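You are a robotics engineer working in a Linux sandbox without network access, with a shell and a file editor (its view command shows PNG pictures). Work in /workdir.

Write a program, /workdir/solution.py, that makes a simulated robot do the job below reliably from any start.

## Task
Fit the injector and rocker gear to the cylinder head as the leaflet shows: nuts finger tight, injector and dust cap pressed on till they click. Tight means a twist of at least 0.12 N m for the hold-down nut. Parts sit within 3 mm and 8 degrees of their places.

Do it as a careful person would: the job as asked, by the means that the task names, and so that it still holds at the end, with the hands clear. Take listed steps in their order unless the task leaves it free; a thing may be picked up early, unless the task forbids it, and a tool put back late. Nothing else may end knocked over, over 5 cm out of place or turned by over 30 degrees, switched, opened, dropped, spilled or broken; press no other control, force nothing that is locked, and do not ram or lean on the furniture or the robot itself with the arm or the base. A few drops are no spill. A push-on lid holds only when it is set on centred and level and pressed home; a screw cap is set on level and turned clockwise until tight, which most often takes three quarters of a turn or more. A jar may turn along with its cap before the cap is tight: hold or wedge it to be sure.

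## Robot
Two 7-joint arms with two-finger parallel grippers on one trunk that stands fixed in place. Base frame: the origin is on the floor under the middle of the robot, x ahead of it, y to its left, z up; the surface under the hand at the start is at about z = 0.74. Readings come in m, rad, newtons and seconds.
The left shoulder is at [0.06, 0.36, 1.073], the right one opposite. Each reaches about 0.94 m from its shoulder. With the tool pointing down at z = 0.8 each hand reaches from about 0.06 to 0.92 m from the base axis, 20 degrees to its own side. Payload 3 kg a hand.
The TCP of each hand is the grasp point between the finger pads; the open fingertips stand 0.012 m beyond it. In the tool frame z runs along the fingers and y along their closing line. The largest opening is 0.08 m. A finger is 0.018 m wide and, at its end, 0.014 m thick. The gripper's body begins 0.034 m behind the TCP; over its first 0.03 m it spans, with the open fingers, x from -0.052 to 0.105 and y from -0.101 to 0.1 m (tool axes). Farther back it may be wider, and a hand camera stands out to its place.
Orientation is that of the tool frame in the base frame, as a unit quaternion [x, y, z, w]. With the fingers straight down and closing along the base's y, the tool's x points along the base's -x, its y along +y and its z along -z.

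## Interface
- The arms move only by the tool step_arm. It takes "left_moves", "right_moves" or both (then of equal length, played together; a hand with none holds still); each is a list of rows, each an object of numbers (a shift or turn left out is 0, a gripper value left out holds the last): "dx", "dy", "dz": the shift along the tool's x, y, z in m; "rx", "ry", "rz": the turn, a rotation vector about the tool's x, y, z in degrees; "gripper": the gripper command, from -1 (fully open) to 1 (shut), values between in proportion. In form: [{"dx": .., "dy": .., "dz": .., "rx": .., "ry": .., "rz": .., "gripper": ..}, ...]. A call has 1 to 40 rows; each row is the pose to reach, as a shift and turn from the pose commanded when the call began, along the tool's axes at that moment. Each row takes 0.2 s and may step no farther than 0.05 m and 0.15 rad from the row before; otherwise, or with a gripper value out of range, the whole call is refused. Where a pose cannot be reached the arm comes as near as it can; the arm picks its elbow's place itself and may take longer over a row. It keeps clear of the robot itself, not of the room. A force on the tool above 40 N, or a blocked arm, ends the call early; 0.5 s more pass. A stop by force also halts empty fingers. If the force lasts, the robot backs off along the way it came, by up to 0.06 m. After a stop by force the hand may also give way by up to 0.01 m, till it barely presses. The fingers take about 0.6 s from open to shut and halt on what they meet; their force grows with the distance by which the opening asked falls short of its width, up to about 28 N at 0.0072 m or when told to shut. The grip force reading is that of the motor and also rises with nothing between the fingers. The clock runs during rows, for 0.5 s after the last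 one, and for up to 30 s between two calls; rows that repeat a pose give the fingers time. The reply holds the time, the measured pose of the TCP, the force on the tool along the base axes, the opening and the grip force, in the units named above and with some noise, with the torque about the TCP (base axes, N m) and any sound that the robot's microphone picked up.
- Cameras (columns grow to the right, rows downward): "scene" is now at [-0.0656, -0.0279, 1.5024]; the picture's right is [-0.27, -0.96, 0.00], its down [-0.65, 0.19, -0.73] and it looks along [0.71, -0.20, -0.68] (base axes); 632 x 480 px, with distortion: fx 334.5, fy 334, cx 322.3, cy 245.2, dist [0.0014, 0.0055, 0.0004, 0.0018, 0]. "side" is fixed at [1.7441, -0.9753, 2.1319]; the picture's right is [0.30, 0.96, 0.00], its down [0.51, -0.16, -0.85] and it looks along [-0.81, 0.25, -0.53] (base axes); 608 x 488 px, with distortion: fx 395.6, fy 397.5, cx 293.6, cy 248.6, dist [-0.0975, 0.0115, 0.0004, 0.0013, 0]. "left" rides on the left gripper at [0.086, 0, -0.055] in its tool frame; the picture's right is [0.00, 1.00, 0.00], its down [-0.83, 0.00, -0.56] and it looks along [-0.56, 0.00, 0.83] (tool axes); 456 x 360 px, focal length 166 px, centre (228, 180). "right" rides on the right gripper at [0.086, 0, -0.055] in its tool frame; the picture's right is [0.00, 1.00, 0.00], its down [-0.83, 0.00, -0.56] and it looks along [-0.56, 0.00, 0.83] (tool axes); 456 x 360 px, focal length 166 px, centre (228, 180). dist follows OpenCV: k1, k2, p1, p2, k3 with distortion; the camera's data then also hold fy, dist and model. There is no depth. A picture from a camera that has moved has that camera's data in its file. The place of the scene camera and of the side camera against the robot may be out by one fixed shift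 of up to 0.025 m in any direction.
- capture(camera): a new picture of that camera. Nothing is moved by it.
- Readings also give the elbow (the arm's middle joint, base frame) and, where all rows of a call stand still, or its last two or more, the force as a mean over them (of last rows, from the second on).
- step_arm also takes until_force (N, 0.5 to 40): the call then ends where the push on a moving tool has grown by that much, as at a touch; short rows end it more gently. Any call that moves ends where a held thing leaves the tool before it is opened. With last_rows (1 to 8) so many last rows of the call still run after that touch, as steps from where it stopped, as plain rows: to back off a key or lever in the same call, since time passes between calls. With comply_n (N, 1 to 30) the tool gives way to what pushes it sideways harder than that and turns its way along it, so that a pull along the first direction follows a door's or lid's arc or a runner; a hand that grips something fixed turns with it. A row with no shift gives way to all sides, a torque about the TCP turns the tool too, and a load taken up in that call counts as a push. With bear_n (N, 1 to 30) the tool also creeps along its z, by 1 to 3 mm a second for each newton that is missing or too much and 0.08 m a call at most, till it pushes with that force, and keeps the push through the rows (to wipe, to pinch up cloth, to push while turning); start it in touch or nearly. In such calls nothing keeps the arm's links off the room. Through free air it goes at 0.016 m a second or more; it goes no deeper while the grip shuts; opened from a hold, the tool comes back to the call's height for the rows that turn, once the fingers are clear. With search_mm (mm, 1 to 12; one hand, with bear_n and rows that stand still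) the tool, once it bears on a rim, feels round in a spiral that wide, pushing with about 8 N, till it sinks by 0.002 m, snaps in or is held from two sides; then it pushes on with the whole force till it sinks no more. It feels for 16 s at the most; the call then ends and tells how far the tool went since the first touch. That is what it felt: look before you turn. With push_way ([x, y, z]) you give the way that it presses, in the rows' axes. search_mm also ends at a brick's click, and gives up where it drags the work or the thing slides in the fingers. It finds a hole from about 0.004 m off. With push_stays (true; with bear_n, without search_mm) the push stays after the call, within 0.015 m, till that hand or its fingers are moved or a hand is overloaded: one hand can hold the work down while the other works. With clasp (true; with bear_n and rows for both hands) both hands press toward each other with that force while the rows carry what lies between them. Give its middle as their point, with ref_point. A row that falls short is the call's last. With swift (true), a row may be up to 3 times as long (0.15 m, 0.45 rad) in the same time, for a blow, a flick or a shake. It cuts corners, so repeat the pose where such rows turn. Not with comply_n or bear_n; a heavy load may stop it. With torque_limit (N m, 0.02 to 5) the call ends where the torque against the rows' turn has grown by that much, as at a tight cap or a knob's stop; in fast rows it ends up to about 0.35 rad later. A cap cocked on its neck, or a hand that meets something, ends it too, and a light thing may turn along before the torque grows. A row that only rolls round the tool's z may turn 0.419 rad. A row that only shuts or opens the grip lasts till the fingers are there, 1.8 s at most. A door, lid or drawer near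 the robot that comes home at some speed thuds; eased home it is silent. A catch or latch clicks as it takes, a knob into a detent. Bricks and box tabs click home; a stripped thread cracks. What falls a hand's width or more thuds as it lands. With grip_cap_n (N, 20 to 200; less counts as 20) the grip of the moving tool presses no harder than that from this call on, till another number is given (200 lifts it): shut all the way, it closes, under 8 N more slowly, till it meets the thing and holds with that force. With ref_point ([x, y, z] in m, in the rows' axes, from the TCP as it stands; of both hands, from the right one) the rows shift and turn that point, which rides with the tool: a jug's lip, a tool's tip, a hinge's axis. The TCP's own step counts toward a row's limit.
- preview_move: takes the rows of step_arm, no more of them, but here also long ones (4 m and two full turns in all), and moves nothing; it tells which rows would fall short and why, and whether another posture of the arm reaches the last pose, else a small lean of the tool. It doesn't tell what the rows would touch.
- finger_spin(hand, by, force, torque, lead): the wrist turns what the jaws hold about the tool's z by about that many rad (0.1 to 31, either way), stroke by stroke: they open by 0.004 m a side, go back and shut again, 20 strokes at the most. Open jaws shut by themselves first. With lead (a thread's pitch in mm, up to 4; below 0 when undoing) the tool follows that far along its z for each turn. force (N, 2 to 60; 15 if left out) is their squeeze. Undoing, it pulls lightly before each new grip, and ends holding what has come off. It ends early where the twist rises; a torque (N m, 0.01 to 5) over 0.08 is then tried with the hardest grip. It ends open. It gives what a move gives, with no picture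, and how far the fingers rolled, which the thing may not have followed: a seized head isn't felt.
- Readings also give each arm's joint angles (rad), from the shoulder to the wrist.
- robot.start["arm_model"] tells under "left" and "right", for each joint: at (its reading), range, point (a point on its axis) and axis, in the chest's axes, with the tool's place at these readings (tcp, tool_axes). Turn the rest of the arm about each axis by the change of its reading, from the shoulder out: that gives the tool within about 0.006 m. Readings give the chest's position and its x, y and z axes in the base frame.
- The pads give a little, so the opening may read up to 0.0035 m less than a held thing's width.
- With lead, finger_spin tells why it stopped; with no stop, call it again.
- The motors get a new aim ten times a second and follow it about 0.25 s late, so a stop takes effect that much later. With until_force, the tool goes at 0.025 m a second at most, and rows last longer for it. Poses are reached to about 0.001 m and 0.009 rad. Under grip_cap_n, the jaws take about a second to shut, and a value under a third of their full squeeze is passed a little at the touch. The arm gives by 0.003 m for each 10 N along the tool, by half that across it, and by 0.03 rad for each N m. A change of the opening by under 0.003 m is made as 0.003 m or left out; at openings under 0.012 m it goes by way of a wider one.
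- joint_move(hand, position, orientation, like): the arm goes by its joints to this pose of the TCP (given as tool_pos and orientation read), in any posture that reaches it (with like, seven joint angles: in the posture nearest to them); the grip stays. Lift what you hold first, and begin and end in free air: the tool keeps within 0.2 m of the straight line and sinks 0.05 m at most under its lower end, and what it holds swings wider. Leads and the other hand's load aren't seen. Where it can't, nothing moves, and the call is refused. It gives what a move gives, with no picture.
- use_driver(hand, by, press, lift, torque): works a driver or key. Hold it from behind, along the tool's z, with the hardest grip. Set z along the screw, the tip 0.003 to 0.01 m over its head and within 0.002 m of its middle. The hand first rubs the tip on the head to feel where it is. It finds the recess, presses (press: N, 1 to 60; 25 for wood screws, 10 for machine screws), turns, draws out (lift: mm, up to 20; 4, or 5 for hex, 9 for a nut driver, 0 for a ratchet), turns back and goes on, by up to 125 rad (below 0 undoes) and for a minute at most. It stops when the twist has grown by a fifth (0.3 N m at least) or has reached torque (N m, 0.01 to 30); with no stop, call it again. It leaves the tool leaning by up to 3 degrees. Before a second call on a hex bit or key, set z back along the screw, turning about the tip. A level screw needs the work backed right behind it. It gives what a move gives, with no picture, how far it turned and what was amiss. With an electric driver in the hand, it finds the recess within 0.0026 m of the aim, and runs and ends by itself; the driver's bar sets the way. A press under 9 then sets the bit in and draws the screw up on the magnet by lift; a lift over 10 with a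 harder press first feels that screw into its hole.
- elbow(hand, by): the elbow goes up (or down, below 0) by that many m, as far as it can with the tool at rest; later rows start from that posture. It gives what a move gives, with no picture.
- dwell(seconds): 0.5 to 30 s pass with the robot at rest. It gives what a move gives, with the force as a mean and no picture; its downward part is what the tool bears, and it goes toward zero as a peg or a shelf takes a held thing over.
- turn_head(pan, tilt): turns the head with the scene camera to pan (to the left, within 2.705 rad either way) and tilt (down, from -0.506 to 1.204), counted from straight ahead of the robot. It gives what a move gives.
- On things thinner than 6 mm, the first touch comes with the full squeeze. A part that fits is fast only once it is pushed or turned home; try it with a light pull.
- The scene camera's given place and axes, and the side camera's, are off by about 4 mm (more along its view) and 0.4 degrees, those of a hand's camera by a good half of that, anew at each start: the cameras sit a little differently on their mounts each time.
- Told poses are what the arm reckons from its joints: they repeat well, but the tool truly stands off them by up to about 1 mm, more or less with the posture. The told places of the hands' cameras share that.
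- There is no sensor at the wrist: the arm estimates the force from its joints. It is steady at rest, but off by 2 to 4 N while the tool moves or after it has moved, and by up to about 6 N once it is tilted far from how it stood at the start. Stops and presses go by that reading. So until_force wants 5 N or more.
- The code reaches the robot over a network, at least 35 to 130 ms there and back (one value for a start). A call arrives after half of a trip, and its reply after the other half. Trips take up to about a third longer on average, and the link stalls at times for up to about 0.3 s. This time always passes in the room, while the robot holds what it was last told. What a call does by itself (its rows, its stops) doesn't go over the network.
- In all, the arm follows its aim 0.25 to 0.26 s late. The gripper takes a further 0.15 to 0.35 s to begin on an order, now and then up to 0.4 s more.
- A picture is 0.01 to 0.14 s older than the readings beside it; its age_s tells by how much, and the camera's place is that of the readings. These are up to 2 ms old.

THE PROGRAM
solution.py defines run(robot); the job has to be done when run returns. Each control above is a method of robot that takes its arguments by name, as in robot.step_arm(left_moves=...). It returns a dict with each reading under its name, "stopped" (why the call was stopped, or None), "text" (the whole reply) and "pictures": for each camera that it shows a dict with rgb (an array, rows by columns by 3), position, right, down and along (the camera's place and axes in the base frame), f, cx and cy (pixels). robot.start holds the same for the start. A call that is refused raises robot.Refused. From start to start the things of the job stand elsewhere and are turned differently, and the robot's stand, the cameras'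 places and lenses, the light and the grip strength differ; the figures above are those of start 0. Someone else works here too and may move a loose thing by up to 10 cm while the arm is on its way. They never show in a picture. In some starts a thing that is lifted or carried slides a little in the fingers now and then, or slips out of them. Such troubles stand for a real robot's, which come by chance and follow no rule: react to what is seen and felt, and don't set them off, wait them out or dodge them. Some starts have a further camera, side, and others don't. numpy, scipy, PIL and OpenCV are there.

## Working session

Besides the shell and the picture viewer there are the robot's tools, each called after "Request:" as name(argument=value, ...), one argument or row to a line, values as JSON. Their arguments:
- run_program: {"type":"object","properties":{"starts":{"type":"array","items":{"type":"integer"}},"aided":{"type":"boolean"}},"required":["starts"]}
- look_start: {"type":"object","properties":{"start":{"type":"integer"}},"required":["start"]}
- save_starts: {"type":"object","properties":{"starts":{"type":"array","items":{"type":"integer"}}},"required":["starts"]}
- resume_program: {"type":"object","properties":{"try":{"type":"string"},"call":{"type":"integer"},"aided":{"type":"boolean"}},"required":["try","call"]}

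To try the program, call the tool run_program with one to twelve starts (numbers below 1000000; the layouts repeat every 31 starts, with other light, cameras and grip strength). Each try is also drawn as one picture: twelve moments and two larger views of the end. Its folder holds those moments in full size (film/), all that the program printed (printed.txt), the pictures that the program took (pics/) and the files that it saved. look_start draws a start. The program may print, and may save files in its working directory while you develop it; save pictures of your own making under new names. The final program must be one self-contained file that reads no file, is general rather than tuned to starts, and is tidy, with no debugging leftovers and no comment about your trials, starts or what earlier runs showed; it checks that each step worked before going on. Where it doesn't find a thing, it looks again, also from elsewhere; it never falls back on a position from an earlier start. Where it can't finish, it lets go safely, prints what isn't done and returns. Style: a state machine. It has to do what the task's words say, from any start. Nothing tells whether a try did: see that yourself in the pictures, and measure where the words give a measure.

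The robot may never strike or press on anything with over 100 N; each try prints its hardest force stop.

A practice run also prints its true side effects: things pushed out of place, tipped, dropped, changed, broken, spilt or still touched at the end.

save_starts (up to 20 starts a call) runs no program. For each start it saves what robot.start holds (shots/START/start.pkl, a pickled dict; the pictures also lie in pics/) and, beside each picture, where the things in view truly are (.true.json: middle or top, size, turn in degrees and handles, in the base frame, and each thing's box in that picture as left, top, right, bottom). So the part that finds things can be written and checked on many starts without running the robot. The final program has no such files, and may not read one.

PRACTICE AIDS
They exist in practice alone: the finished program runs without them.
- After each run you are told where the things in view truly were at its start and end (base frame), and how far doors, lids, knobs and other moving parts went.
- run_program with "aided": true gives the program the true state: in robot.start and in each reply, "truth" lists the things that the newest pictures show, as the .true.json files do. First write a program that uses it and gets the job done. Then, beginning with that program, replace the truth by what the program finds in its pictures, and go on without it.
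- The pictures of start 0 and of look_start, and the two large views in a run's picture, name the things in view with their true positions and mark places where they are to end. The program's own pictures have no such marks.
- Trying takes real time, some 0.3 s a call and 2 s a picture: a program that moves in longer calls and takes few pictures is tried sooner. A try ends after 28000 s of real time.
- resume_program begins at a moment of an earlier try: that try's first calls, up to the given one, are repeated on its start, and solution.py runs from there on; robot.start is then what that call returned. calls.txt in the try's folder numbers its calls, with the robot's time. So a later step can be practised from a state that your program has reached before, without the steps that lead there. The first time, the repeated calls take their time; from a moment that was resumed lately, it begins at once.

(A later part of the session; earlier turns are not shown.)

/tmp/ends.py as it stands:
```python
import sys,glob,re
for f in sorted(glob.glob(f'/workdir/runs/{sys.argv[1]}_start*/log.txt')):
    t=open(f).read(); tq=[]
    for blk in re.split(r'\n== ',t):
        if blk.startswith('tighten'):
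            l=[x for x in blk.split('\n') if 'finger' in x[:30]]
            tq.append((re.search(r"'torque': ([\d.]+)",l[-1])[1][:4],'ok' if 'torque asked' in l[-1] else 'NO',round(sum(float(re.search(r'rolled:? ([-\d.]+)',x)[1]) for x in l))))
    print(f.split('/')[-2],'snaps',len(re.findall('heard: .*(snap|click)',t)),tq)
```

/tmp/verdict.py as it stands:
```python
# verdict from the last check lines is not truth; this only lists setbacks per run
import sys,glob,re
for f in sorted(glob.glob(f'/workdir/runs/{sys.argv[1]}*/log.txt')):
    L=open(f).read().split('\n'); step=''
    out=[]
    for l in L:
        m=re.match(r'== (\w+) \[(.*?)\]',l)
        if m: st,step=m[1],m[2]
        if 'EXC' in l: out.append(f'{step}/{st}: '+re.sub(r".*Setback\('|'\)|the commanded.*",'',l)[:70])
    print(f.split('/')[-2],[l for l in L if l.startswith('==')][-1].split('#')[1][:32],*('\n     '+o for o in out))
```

Request:
run_program(
  starts=[333,334,335,339,340,341,344,345,346,348,349,350],
)

```text
start 333: the program ran to its end; ended at 1526 s after 655 calls; force stops 1, the hardest at 40 N; side effects: none; picture: runs/039_start333/film.png
truly, at the start (base frame, m): injector clamp middle [0.595, 0.238, 0.746], turned -133.0 degrees; valve bridge middle [0.767, -0.449, 0.755], turned 135.0 degrees; long rocker arm middle [0.829, -0.269, 0.754], turned -47.0 degrees; valve bridge middle [0.837, -0.549, 0.751], turned -125.0 degrees; short rocker arm middle [0.499, -0.343, 0.755], turned -133.0 degrees; rocker pedestal middle [0.698, -0.584, 0.767], turned -68.0 degrees; new injector middle [0.69, 0.145, 0.831], turned -90.0 degrees; dust cap middle [0.532, 0.1, 0.749], turned 73.0 degrees; hold-down nut middle [0.701, 0.242, 0.747], turned 119.0 degrees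; hold-down nut middle [0.444, -0.043, 0.747], turned 162.0 degrees; hold-down nut middle [0.731, 0.103, 0.754], turned -121.0 degrees; head kit board middle [0.64, 0.09, 0.788], turned -90.0 degrees; leaflet middle [0.928, 0.195, 0.873], turned -93.0 degrees
truly, at the end (base frame, m): injector clamp middle [0.609, -0.16, 0.888], turned -90.0 degrees; valve bridge middle [0.628, -0.126, 0.9], turned 89.0 degrees; long rocker arm middle [0.689, -0.126, 0.915], turned -90.0 degrees; valve bridge middle [0.652, -0.194, 0.9], turned 90.0 degrees; short rocker arm middle [0.701, -0.194, 0.915], turned -88.0 degrees; rocker pedestal middle [0.716, -0.16, 0.883], turned -90.0 degrees; new injector middle [0.64, -0.16, 0.859], turned -120.0 degrees; dust cap middle [0.64, -0.16, 0.934], turned -87.0 degrees; hold-down nut middle [0.716, -0.126, 0.93], turned 77.0 degrees; hold-down nut middle [0.574, -0.16, 0.9], turned 73.0 degrees; hold-down nut middle [0.716, -0.194, 0.93], turned -166.0 degrees

start 334: the program ran to its end; ended at 1301 s after 549 calls; force stops 0; side effects: none; picture: runs/039_start334/film.png
truly, at the start (base frame, m): injector clamp middle [0.665, 0.013, 0.754], turned -64.0 degrees; valve bridge middle [0.771, -0.339, 0.747], turned -22.0 degrees; long rocker arm middle [0.448, -0.274, 0.754], turned -65.0 degrees; valve bridge middle [0.422, -0.462, 0.747], turned -87.0 degrees; short rocker arm middle [0.453, -0.383, 0.755], turned -73.0 degrees; rocker pedestal middle [0.495, -0.574, 0.761], turned 104.0 degrees; new injector middle [0.619, 0.145, 0.831], turned -81.0 degrees; dust cap middle [0.494, 0.045, 0.755], turned 50.0 degrees; hold-down nut middle [0.491, -0.102, 0.747], turned 144.0 degrees; hold-down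 nut middle [0.491, -0.164, 0.747], turned -161.0 degrees; hold-down nut middle [0.57, 0.27, 0.747], turned -115.0 degrees; head kit board middle [0.578, 0.083, 0.788], turned -81.0 degrees; head kit board middle [0.645, -0.425, 0.749], turned -90.0 degrees; leaflet middle [0.868, 0.198, 0.873], turned -82.0 degrees
truly, at the end (base frame, m): injector clamp middle [0.61, -0.16, 0.888], turned -90.0 degrees; valve bridge middle [0.652, -0.193, 0.9], turned -90.0 degrees; long rocker arm middle [0.69, -0.126, 0.915], turned -89.0 degrees; valve bridge middle [0.628, -0.126, 0.9], turned -91.0 degrees; short rocker arm middle [0.701, -0.193, 0.915], turned -89.0 degrees; rocker pedestal middle [0.716, -0.16, 0.883], turned 90.0 degrees; new injector middle [0.64, -0.16, 0.859], turned -105.0 degrees; dust cap middle [0.64, -0.16, 0.934], turned 23.0 degrees; hold-down nut middle [0.716, -0.194, 0.93], turned -163.0 degrees; hold-down nut middle [0.716, -0.126, 0.93], turned -112.0 degrees; hold-down nut middle [0.574, -0.16, 0.9], turned -165.0 degrees

start 335: the program ran to its end; ended at 1318 s after 528 calls; force stops 0; side effects: none; picture: runs/039_start335/film.png
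truly, at the start (base frame, m): injector clamp middle [0.641, 0.121, 0.754], turned 149.0 degrees; valve bridge middle [0.731, -0.284, 0.755], turned -100.0 degrees; long rocker arm middle [0.811, -0.386, 0.76], turned 77.0 degrees; valve bridge middle [0.547, -0.325, 0.747], turned -3.0 degrees; short rocker arm middle [0.865, -0.48, 0.755], turned 63.0 degrees; rocker pedestal middle [0.622, -0.484, 0.769], turned 15.0 degrees; new injector middle [0.74, 0.226, 0.831], turned -95.0 degrees; dust cap middle [0.723, 0.076, 0.755], turned 146.0 degrees; hold-down nut middle [0.491, 0.004, 0.747], turned 144.0 degrees; hold-down nut middle [0.442, -0.006, 0.747], turned 104.0 degrees; hold-down nut middle [0.724, 0.268, 0.754], turned 121.0 degrees; head kit board middle [0.686, 0.175, 0.788], turned -95.0 degrees
truly, at the end (base frame, m): injector clamp middle [0.609, -0.11, 0.888], turned -90.0 degrees; valve bridge middle [0.652, -0.144, 0.9], turned -90.0 degrees; long rocker arm middle [0.689, -0.076, 0.915], turned -90.0 degrees; valve bridge middle [0.627, -0.076, 0.9], turned -91.0 degrees; short rocker arm middle [0.702, -0.144, 0.915], turned -90.0 degrees; rocker pedestal middle [0.716, -0.109, 0.883], turned 90.0 degrees; new injector middle [0.64, -0.11, 0.859], turned -135.0 degrees; dust cap middle [0.64, -0.11, 0.934], turned 116.0 degrees; hold-down nut middle [0.716, -0.076, 0.93], turned 14.0 degrees; hold-down nut middle [0.574, -0.11, 0.9], turned 17.0 degrees; hold-down nut middle [0.716, -0.144, 0.93], turned 73.0 degrees
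Setback: the left arm did not get there (stopped in row 13 (left hand): the held thing left the tool; the commanded pose is now the measured one).

start 339: the program ran to its end; ended at 1545 s after 715 calls; force stops 0; side effects: none; picture: runs/039_start339/film.png
truly, at the start (base frame, m): injector clamp middle [0.616, 0.294, 0.746], turned 112.0 degrees; valve bridge middle [0.778, -0.513, 0.753], turned -51.0 degrees; long rocker arm middle [0.457, -0.094, 0.754], turned 30.0 degrees; valve bridge middle [0.477, -0.276, 0.747], turned 166.0 degrees; short rocker arm middle [0.85, -0.461, 0.761], turned 71.0 degrees; rocker pedestal middle [0.889, -0.336, 0.767], turned -124.0 degrees; new injector middle [0.726, 0.181, 0.831], turned -95.0 degrees; dust cap middle [0.703, 0.106, 0.755], turned -87.0 degrees; hold-down nut middle [0.571, 0.058, 0.754], turned 147.0 degrees; hold-down nut middle [0.78, 0.202, 0.751], turned 129.0 degrees; hold-down nut middle [0.5, 0.244, 0.747], turned 149.0 degrees; head kit board middle [0.671, 0.131, 0.788], turned -95.0 degrees; head kit board middle [0.759, -0.381, 0.749], turned -105.0 degrees
truly, at the end (base frame, m): injector clamp middle [0.609, -0.11, 0.888], turned -90.0 degrees; valve bridge middle [0.652, -0.144, 0.9], turned -90.0 degrees; long rocker arm middle [0.69, -0.076, 0.915], turned -90.0 degrees; valve bridge middle [0.628, -0.076, 0.9], turned 90.0 degrees; short rocker arm middle [0.702, -0.144, 0.915], turned -90.0 degrees; rocker pedestal middle [0.716, -0.11, 0.883], turned -90.0 degrees; new injector middle [0.64, -0.11, 0.859], turned -120.0 degrees; dust cap middle [0.64, -0.11, 0.934], turned -121.0 degrees; hold-down nut middle [0.716, -0.076, 0.93], turned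 134.0 degrees; hold-down nut middle [0.716, -0.144, 0.93], turned 133.0 degrees; hold-down nut middle [0.574, -0.11, 0.9], turned 132.0 degrees
Setback: the right arm did not get there (stopped in row 11 (right hand): the held thing left the tool; the commanded pose is now the measured one).
Setback: the nut does not lie as it did.

start 340: the program ran to its end; ended at 1286 s after 559 calls; force stops 0; side effects: none; picture: runs/039_start340/film.png
truly, at the start (base frame, m): injector clamp middle [0.652, 0.057, 0.754], turned -173.0 degrees; valve bridge middle [0.728, -0.397, 0.755], turned -77.0 degrees; long rocker arm middle [0.439, -0.208, 0.754], turned -156.0 degrees; valve bridge middle [0.415, -0.331, 0.747], turned -121.0 degrees; short rocker arm middle [0.598, -0.392, 0.763], turned -95.0 degrees; rocker pedestal middle [0.676, -0.582, 0.761], turned -65.0 degrees; new injector middle [0.69, 0.195, 0.831], turned -90.0 degrees; dust cap middle [0.758, 0.101, 0.748], turned 169.0 degrees; hold-down nut middle [0.485, 0.122, 0.747], turned 135.0 degrees; hold-down nut middle [0.498, 0.167, 0.747], turned -18.0 degrees; hold-down nut middle [0.504, 0.008, 0.747], turned -27.0 degrees; head kit board middle [0.64, 0.14, 0.788], turned -90.0 degrees; leaflet middle [0.904, 0.22, 0.873], turned -95.0 degrees; head kit board middle [0.651, -0.365, 0.749], turned -89.0 degrees
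truly, at the end (base frame, m): injector clamp middle [0.609, -0.11, 0.888], turned -90.0 degrees; valve bridge middle [0.628, -0.075, 0.9], turned -90.0 degrees; long rocker arm middle [0.69, -0.076, 0.915], turned -90.0 degrees; valve bridge middle [0.652, -0.144, 0.9], turned -90.0 degrees; short rocker arm middle [0.701, -0.144, 0.915], turned -90.0 degrees; rocker pedestal middle [0.716, -0.109, 0.883], turned 90.0 degrees; new injector middle [0.64, -0.11, 0.859], turned -120.0 degrees; dust cap middle [0.64, -0.11, 0.934], turned 81.0 degrees; hold-down nut middle [0.716, -0.076, 0.93], turned 69.0 degrees; hold-down nut middle [0.716, -0.144, 0.93], turned -112.0 degrees; hold-down nut middle [0.574, -0.11, 0.9], turned 9.0 degrees
Setback: the nut does not lie as it did.

start 341: the program ran to its end; ended at 1543 s after 642 calls; force stops 0; side effects: none; picture: runs/039_start341/film.png
truly, at the start (base frame, m): injector clamp middle [0.418, -0.025, 0.746], turned -102.0 degrees; valve bridge middle [0.897, -0.543, 0.747], turned 156.0 degrees; long rocker arm middle [0.658, -0.367, 0.76], turned 105.0 degrees; valve bridge middle [0.63, -0.525, 0.755], turned 73.0 degrees; short rocker arm middle [0.644, -0.455, 0.763], turned -88.0 degrees; rocker pedestal middle [0.382, -0.535, 0.761], turned 85.0 degrees; new injector middle [0.694, 0.081, 0.831], turned -90.0 degrees; dust cap middle [0.587, 0.07, 0.755], turned -174.0 degrees; hold-down nut middle [0.688, 0.199, 0.747], turned -164.0 degrees; hold-down nut middle [0.582, -0.07, 0.754], turned -115.0 degrees; hold-down nut middle [0.547, 0.192, 0.747], turned -171.0 degrees; head kit board middle [0.643, 0.027, 0.788], turned -90.0 degrees; head kit board middle [0.611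, -0.466, 0.749], turned -88.0 degrees
truly, at the end (base frame, m): injector clamp middle [0.61, -0.21, 0.888], turned -90.0 degrees; valve bridge middle [0.652, -0.244, 0.9], turned 90.0 degrees; long rocker arm middle [0.69, -0.176, 0.915], turned -89.0 degrees; valve bridge middle [0.628, -0.176, 0.9], turned 89.0 degrees; short rocker arm middle [0.702, -0.244, 0.915], turned -90.0 degrees; rocker pedestal middle [0.716, -0.21, 0.883], turned 90.0 degrees; new injector middle [0.64, -0.21, 0.859], turned -105.0 degrees; dust cap middle [0.64, -0.21, 0.934], turned -172.0 degrees; hold-down nut middle [0.716, -0.244, 0.93], turned 133.0 degrees; hold-down nut middle [0.716, -0.176, 0.93], turned 10.0 degrees; hold-down nut middle [0.574, -0.21, 0.9], turned 130.0 degrees

start 344: the program ran to its end; ended at 1345 s after 557 calls; force stops 1, the hardest at 40 N; side effects: none; picture: runs/039_start344/film.png
truly, at the start (base frame, m): injector clamp middle [0.758, 0.172, 0.751], turned 44.0 degrees; valve bridge middle [0.405, -0.175, 0.747], turned 20.0 degrees; long rocker arm middle [0.742, -0.166, 0.762], turned -74.0 degrees; valve bridge middle [0.674, -0.471, 0.747], turned -126.0 degrees; short rocker arm middle [0.641, -0.304, 0.763], turned -179.0 degrees; rocker pedestal middle [0.539, -0.344, 0.767], turned -176.0 degrees; new injector middle [0.697, 0.296, 0.831], turned -91.0 degrees; dust cap middle [0.55, 0.185, 0.755], turned 53.0 degrees; hold-down nut middle [0.437, 0.255, 0.747], turned 149.0 degrees; hold-down nut middle [0.742, 0.388, 0.747], turned 93.0 degrees; hold-down nut middle [0.473, 0.086, 0.747], turned -163.0 degrees; head kit board middle [0.646, 0.242, 0.788], turned -91.0 degrees
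truly, at the end (base frame, m): injector clamp middle [0.609, -0.01, 0.888], turned -89.0 degrees; valve bridge middle [0.628, 0.024, 0.9], turned -91.0 degrees; long rocker arm middle [0.69, 0.024, 0.915], turned -90.0 degrees; valve bridge middle [0.652, -0.044, 0.9], turned -90.0 degrees; short rocker arm middle [0.702, -0.044, 0.915], turned -90.0 degrees; rocker pedestal middle [0.716, -0.01, 0.883], turned -90.0 degrees; new injector middle [0.64, -0.01, 0.859], turned -120.0 degrees; dust cap middle [0.64, -0.01, 0.934], turned 36.0 degrees; hold-down nut middle [0.574, -0.01, 0.9], turned 131.0 degrees; hold-down nut middle [0.716, -0.044, 0.93], turned 129.0 degrees; hold-down nut middle [0.716, 0.024, 0.93], turned 136.0 degrees
Setback: the long rocker is not in the fingers.
Setback: the short rocker does not lie as it did.

start 345: the program ran to its end; ended at 1421 s after 608 calls; force stops 0; side effects: none; picture: runs/039_start345/film.png
truly, at the start (base frame, m): injector clamp middle [0.715, 0.078, 0.754], turned -145.0 degrees; valve bridge middle [0.541, -0.479, 0.747], turned -176.0 degrees; long rocker arm middle [0.738, -0.292, 0.762], turned -125.0 degrees; valve bridge middle [0.732, -0.405, 0.755], turned -47.0 degrees; short rocker arm middle [0.505, -0.322, 0.755], turned 33.0 degrees; rocker pedestal middle [0.624, -0.621, 0.761], turned 164.0 degrees; new injector middle [0.706, 0.188, 0.831], turned -76.0 degrees; dust cap middle [0.637, 0.104, 0.755], turned 105.0 degrees; hold-down nut middle [0.618, 0.22, 0.751], turned 1.0 degrees; hold-down nut middle [0.844, 0.183, 0.747], turned 105.0 degrees; hold-down nut middle [0.552, -0.082, 0.747], turned -53.0 degrees; head kit board middle [0.671, 0.122, 0.788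], turned -76.0 degrees; head kit board middle [0.695, -0.425, 0.749], turned -90.0 degrees
truly, at the end (base frame, m): injector clamp middle [0.66, -0.16, 0.888], turned -90.0 degrees; valve bridge middle [0.678, -0.126, 0.9], turned 89.0 degrees; long rocker arm middle [0.739, -0.127, 0.915], turned -87.0 degrees; valve bridge middle [0.703, -0.194, 0.9], turned -90.0 degrees; short rocker arm middle [0.752, -0.194, 0.915], turned -90.0 degrees; rocker pedestal middle [0.766, -0.159, 0.883], turned -89.0 degrees; new injector middle [0.69, -0.16, 0.859], turned -75.0 degrees; dust cap middle [0.69, -0.16, 0.934], turned 79.0 degrees; hold-down nut middle [0.766, -0.126, 0.93], turned -50.0 degrees; hold-down nut middle [0.624, -0.16, 0.9], turned 15.0 degrees; hold-down nut middle [0.766, -0.194, 0.93], turned -168.0 degrees

start 346: the program ran to its end; ended at 1570 s after 692 calls; force stops 0; side effects: none; picture: runs/039_start346/film.png
truly, at the start (base frame, m): injector clamp middle [0.684, 0.423, 0.746], turned -157.0 degrees; valve bridge middle [0.457, -0.025, 0.747], turned 153.0 degrees; long rocker arm middle [0.747, -0.458, 0.754], turned 120.0 degrees; valve bridge middle [0.455, -0.33, 0.747], turned -57.0 degrees; short rocker arm middle [0.782, -0.132, 0.755], turned -91.0 degrees; rocker pedestal middle [0.852, -0.335, 0.761], turned 43.0 degrees; new injector middle [0.69, 0.295, 0.831], turned -90.0 degrees; dust cap middle [0.674, 0.249, 0.755], turned 144.0 degrees; hold-down nut middle [0.445, 0.084, 0.747], turned 118.0 degrees; hold-down nut middle [0.501, 0.046, 0.747], turned -67.0 degrees; hold-down nut middle [0.678, 0.122, 0.747], turned 45.0 degrees; head kit board middle [0.645, -0.275, 0.749],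 turned -90.0 degrees; head kit board middle [0.64, 0.24, 0.788], turned -90.0 degrees
truly, at the end (base frame, m): injector clamp middle [0.609, -0.01, 0.888], turned -90.0 degrees; valve bridge middle [0.652, -0.044, 0.9], turned 90.0 degrees; long rocker arm middle [0.689, 0.024, 0.915], turned -89.0 degrees; valve bridge middle [0.628, 0.024, 0.9], turned -91.0 degrees; short rocker arm middle [0.702, -0.044, 0.915], turned -90.0 degrees; rocker pedestal middle [0.716, -0.01, 0.883], turned 90.0 degrees; new injector middle [0.64, -0.01, 0.859], turned -120.0 degrees; dust cap middle [0.64, -0.01, 0.934], turned -142.0 degrees; hold-down nut middle [0.574, -0.01, 0.9], turned 133.0 degrees; hold-down nut middle [0.716, 0.024, 0.93], turned -108.0 degrees; hold-down nut middle [0.716, -0.044, 0.93], turned 11.0 degrees
Setback: the bridge does not lie as it did.

start 348: the program ran to its end; ended at 1697 s after 728 calls; force stops 0; side effects: none; picture: runs/039_start348/film.png
truly, at the start (base frame, m): injector clamp middle [0.594, 0.046, 0.754], turned -56.0 degrees; valve bridge middle [0.636, -0.288, 0.755], turned 172.0 degrees; long rocker arm middle [0.429, -0.352, 0.754], turned -173.0 degrees; valve bridge middle [0.892, -0.404, 0.747], turned 154.0 degrees; short rocker arm middle [0.46, -0.122, 0.755], turned -49.0 degrees; rocker pedestal middle [0.816, -0.169, 0.761], turned 61.0 degrees; new injector middle [0.7, 0.179, 0.831], turned -94.0 degrees; dust cap middle [0.705, 0.274, 0.748], turned 132.0 degrees; hold-down nut middle [0.432, 0.231, 0.747], turned 16.0 degrees; hold-down nut middle [0.491, -0.016, 0.747], turned 13.0 degrees; hold-down nut middle [0.729, 0.123, 0.754], turned 34.0 degrees; head kit board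 middle [0.646, 0.127, 0.788], turned -94.0 degrees; leaflet middle [0.904, 0.254, 0.873], turned -101.0 degrees; head kit board middle [0.645, -0.375, 0.749], turned -90.0 degrees
truly, at the end (base frame, m): injector clamp middle [0.609, -0.111, 0.888], turned -90.0 degrees; valve bridge middle [0.628, -0.076, 0.9], turned -90.0 degrees; long rocker arm middle [0.69, -0.077, 0.915], turned -90.0 degrees; valve bridge middle [0.652, -0.144, 0.9], turned 90.0 degrees; short rocker arm middle [0.702, -0.144, 0.915], turned -91.0 degrees; rocker pedestal middle [0.716, -0.109, 0.883], turned 90.0 degrees; new injector middle [0.64, -0.11, 0.859], turned -120.0 degrees; dust cap middle [0.64, -0.11, 0.934], turned 101.0 degrees; hold-down nut middle [0.574, -0.11, 0.9], turned 10.0 degrees; hold-down nut middle [0.716, -0.076, 0.93], turned 76.0 degrees; hold-down nut middle [0.716, -0.144, 0.93], turned -45.0 degrees
Setback: the right arm did not get there (stopped in row 5 (right hand): the held thing left the tool; the commanded pose is now the measured one).

start 349: the program ran to its end; ended at 1323 s after 538 calls; force stops 0; side effects: none; picture: runs/039_start349/film.png
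truly, at the start (base frame, m): injector clamp middle [0.524, 0.3, 0.751], turned 72.0 degrees; valve bridge middle [0.663, -0.181, 0.755], turned -16.0 degrees; long rocker arm middle [0.48, 0.067, 0.754], turned -156.0 degrees; valve bridge middle [0.788, -0.228, 0.747], turned 35.0 degrees; short rocker arm middle [0.497, -0.278, 0.763], turned 92.0 degrees; rocker pedestal middle [0.49, -0.134, 0.768], turned 153.0 degrees; new injector middle [0.69, 0.345, 0.831], turned -90.0 degrees; dust cap middle [0.591, 0.451, 0.748], turned 35.0 degrees; hold-down nut middle [0.668, 0.435, 0.747], turned -1.0 degrees; hold-down nut middle [0.5, 0.407, 0.747], turned 139.0 degrees; hold-down nut middle [0.408, 0.108, 0.747], turned -43.0 degrees; head kit board middle [0.578, -0.261, 0.749], turned -105.0 degrees; head kit board middle [0.64, 0.29, 0.788], turned -90.0 degrees
truly, at the end (base frame, m): injector clamp middle [0.609, 0.04, 0.888], turned -90.0 degrees; valve bridge middle [0.629, 0.074, 0.9], turned 90.0 degrees; long rocker arm middle [0.689, 0.074, 0.915], turned -90.0 degrees; valve bridge middle [0.652, 0.006, 0.9], turned -90.0 degrees; short rocker arm middle [0.702, 0.006, 0.915], turned -90.0 degrees; rocker pedestal middle [0.716, 0.039, 0.883], turned 90.0 degrees; new injector middle [0.64, 0.04, 0.859], turned -120.0 degrees; dust cap middle [0.64, 0.04, 0.934], turned 4.0 degrees; hold-down nut middle [0.574, 0.04, 0.9], turned -45.0 degrees; hold-down nut middle [0.716, 0.006, 0.93], turned 74.0 degrees; hold-down nut middle [0.716, 0.074, 0.93], turned -51.0 degrees
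Setback: the left arm did not get there (stopped in row 3 (left hand): the held thing left the tool; the commanded pose is now the measured one).

start 350: the program ran to its end; ended at 1474 s after 613 calls; force stops 1, the hardest at 40 N; side effects: none; picture: runs/039_start350/film.png
truly, at the start (base frame, m): injector clamp middle [0.677, 0.092, 0.754], turned 58.0 degrees; valve bridge middle [0.47, -0.22, 0.747], turned -151.0 degrees; long rocker arm middle [0.648, -0.541, 0.754], turned 87.0 degrees; valve bridge middle [0.81, -0.215, 0.747], turned 145.0 degrees; short rocker arm middle [0.727, -0.414, 0.763], turned 6.0 degrees; rocker pedestal middle [0.479, -0.373, 0.761], turned -77.0 degrees; new injector middle [0.69, 0.195, 0.831], turned -90.0 degrees; dust cap middle [0.71, 0.295, 0.748], turned -137.0 degrees; hold-down nut middle [0.773, 0.145, 0.747], turned -126.0 degrees; hold-down nut middle [0.711, 0.25, 0.75], turned -9.0 degrees; hold-down nut middle [0.387, 0.0, 0.747], turned 92.0 degrees; head kit board middle [0.645, -0.375, 0.749], turned -90.0 degrees; head kit board middle [0.64, 0.14, 0.788], turned -90.0 degrees
truly, at the end (base frame, m): injector clamp middle [0.609, -0.11, 0.888], turned -90.0 degrees; valve bridge middle [0.628, -0.076, 0.9], turned -90.0 degrees; long rocker arm middle [0.69, -0.075, 0.915], turned -90.0 degrees; valve bridge middle [0.652, -0.143, 0.9], turned 90.0 degrees; short rocker arm middle [0.701, -0.145, 0.915], turned -90.0 degrees; rocker pedestal middle [0.716, -0.11, 0.883], turned -90.0 degrees; new injector middle [0.64, -0.11, 0.859], turned -120.0 degrees; dust cap middle [0.64, -0.11, 0.934], turned -169.0 degrees; hold-down nut middle [0.716, -0.076, 0.93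], turned 132.0 degrees; hold-down nut middle [0.716, -0.144, 0.93], turned -44.0 degrees; hold-down nut middle [0.574, -0.11, 0.9], turned 76.0 degrees
Setback: the left arm did not get there (stopped in row 4 (left hand): the held thing left the tool; the commanded pose is now the measured one).
```

```bash
cd /workdir; python3 /tmp/ends.py 039; for s in 333 344 350; do echo == $s; grep -n -i "force" runs/039_start$s/calls.txt | grep -i -E "stop|above|over" | grep -v "until_force" | head -5; done; cat dev/lg.sh
```

```text
039_start333 snaps 2 [('0.2', 'ok', 40), ('0.2', 'ok', 40), ('0.2', 'ok', 40)]
039_start334 snaps 2 [('0.2', 'ok', 38), ('0.2', 'ok', 41), ('0.2', 'ok', 38)]
039_start335 snaps 2 [('0.2', 'ok', 42), ('0.2', 'ok', 44), ('0.2', 'ok', 38)]
039_start339 snaps 2 [('0.2', 'ok', 38), ('0.2', 'ok', 38), ('0.2', 'ok', 38)]
039_start340 snaps 2 [('0.2', 'ok', 38), ('0.2', 'ok', 38), ('0.2', 'ok', 38)]
039_start341 snaps 2 [('0.2', 'ok', 43), ('0.2', 'ok', 46), ('0.2', 'ok', 38)]
039_start344 snaps 2 [('0.2', 'ok', 39), ('0.2', 'ok', 39), ('0.2', 'ok', 39)]
039_start345 snaps 2 [('0.2', 'ok', 38), ('0.2', 'ok', 39), ('0.2', 'ok', 40)]
039_start346 snaps 2 [('0.2', 'ok', 40), ('0.2', 'ok', 44), ('0.2', 'ok', 38)]
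039_start348 snaps 2 [('0.17', 'ok', 49), ('0.2', 'ok', 38), ('0.2', 'ok', 43)]
039_start349 snaps 2 [('0.2', 'ok', 40), ('0.2', 'ok', 38), ('0.2', 'ok', 45)]
039_start350 snaps 2 [('0.17', 'ok', 49), ('0.2', 'ok', 38), ('0.2', 'ok', 46)]
== 333
== 344
== 350
#!/bin/bash
# lg.sh run from-pattern lines
grep -v -e "see_head" -e "dwell" /workdir/runs/$1/log.txt | sed 's/stops so far: [0-9]*, the hardest at [0-9]* N\( | \)\?//; s/; the commanded pose is now the measured one//; s/(the readings are from after the stop)//' | grep -v -E "^  #[0-9]+ t=[0-9]+ step_a [lr] n=([2-9]|[12][0-9])  pos.* w=[0-9.]+ *$" | grep -A${3:-30} -m1 -- "$2" | cut -c1-${4:-200}
```

```bash
cd /workdir; for s in 333 344 350; do echo == $s; grep -n -i -B3 -A2 "40 N\|overload\|force on" runs/039_start$s/log.txt | head -14 | cut -c1-260; done; python3 /tmp/verdict.py 039 | cut -c1-250
```

```text
== 333
312-== insert [dust cap] #645 t=1512 cpu=197 mb=246 pic 140 held [ 0.4  0.8 15.7][   0.3 -176.9   -0. ]
313-  #646 t=1513 step_a r n=4 {'until_force': 9} pos=[ 640.7 -160.1  943.7] F=[-2.3, -0.2, 4.0] w=16.8 g=26.3 h=2.0 
314-== press [dust cap] #646 t=1513 cpu=197 mb=246 pic 140
315:  #647 t=1515 step_a r n=15 {'bear_n': 30} pos=[ 640.6 -158.9  938.5] F=[-2.8, 0.6, 4.2] w=17.0 g=25.9 h=-3.2 heard: snap | stopped in row 5 (right hand): the force on the tool passed its limit at 40 N (the readings are from after the stop); the commanded 
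316-== release [dust cap] #647 t=1515 cpu=197 mb=246 pic 140
317-  #648 t=1516 step_a r n=1  pos=[ 641.5 -159.1  938.5] F=[-1.4, -0.3, 2.2] w=24.0 g=0.0  
== 344
260-== insert [dust cap] #547 t=1332 cpu=184 mb=248 pic 117 held [-0.2 -0.1 16. ][ -0.4 179.2   0. ]
261-  #548 t=1333 step_a l n=4 {'until_force': 9} pos=[640.3 -10.1 943.1] F=[0.1, 1.0, 2.5] w=16.6 g=34.9 h=1.3 
262-== press [dust cap] #548 t=1333 cpu=184 mb=248 pic 117
263:  #549 t=1335 step_a l n=15 {'bear_n': 30} pos=[640.2 -10.6 938.8] F=[-3.0, 2.3, 0.5] w=16.6 g=34.9 h=-3.0 heard: snap | stopped in row 7 (left hand): the force on the tool passed its limit at 40 N (the readings are from after the stop); the commanded pose
264-== release [dust cap] #549 t=1335 cpu=184 mb=248 pic 117
265-  #550 t=1337 step_a l n=1  pos=[641.  -11.  937.8] F=[0.2, 1.4, -1.1] w=23.7 g=0.0  
== 350
291-== insert [dust cap] #605 t=1460 cpu=193 mb=247 pic 130 held [ 1.  -0.  16.1][   0.2 -178.4    0.2]
292-  #606 t=1461 step_a l n=4 {'until_force': 9} pos=[ 640.3 -111.   944.4] F=[1.6, -0.6, 1.8] w=16.8 g=28.6 h=1.8 
293-== press [dust cap] #606 t=1461 cpu=193 mb=247 pic 130
294:  #607 t=1465 step_a l n=15 {'bear_n': 30} pos=[ 639.8 -112.2  939. ] F=[-1.8, 0.3, -0.3] w=16.8 g=29.1 h=-3.6 heard: snap | stopped in row 14 (left hand): the force on the tool passed its limit at 40 N (the readings are from after the stop); the commanded
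295-== release [dust cap] #607 t=1465 cpu=193 mb=247 pic 130
296-  #608 t=1466 step_a l n=1  pos=[ 639.7 -112.1  938.9] F=[1.8, -1.0, -4.4] w=23.8 g=0.0  
039_start333 651 t=1518 cpu=198 mb=246 pic 14
039_start334 545 t=1295 cpu=163 mb=251 pic 12
039_start335 526 t=1312 cpu=150 mb=247 pic 11 
     right rocker nut/set_down: the left arm did not get there (stopped in row 13 (left hand): the hel
039_start339 713 t=1539 cpu=233 mb=240 pic 16 
     pedestal/set_down: the right arm did not get there (stopped in row 11 (right hand): the h 
     left rocker nut/inspect: the nut does not lie as it did
039_start340 556 t=1279 cpu=140 mb=245 pic 12 
     right rocker nut/inspect: the nut does not lie as it did
039_start341 639 t=1537 cpu=215 mb=244 pic 14
039_start344 553 t=1339 cpu=184 mb=248 pic 11 
     long rocker/pick: the long rocker is not in the fingers 
     short rocker/inspect: the short rocker does not lie as it did
039_start345 605 t=1414 cpu=199 mb=243 pic 12
039_start346 688 t=1562 cpu=204 mb=241 pic 15 
     right bridge/inspect: the bridge does not lie as it did
039_start348 725 t=1690 cpu=245 mb=247 pic 16 
     right rocker nut/align: the right arm did not get there (stopped in row 5 (right hand): the he
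039_start349 535 t=1317 cpu=141 mb=250 pic 11 
     clamp/pick: the left arm did not get there (stopped in row 3 (left hand): the held
039_start350 611 t=1468 cpu=194 mb=247 pic 13 
     clamp/align: the left arm did not get there (stopped in row 4 (left hand): the held
```

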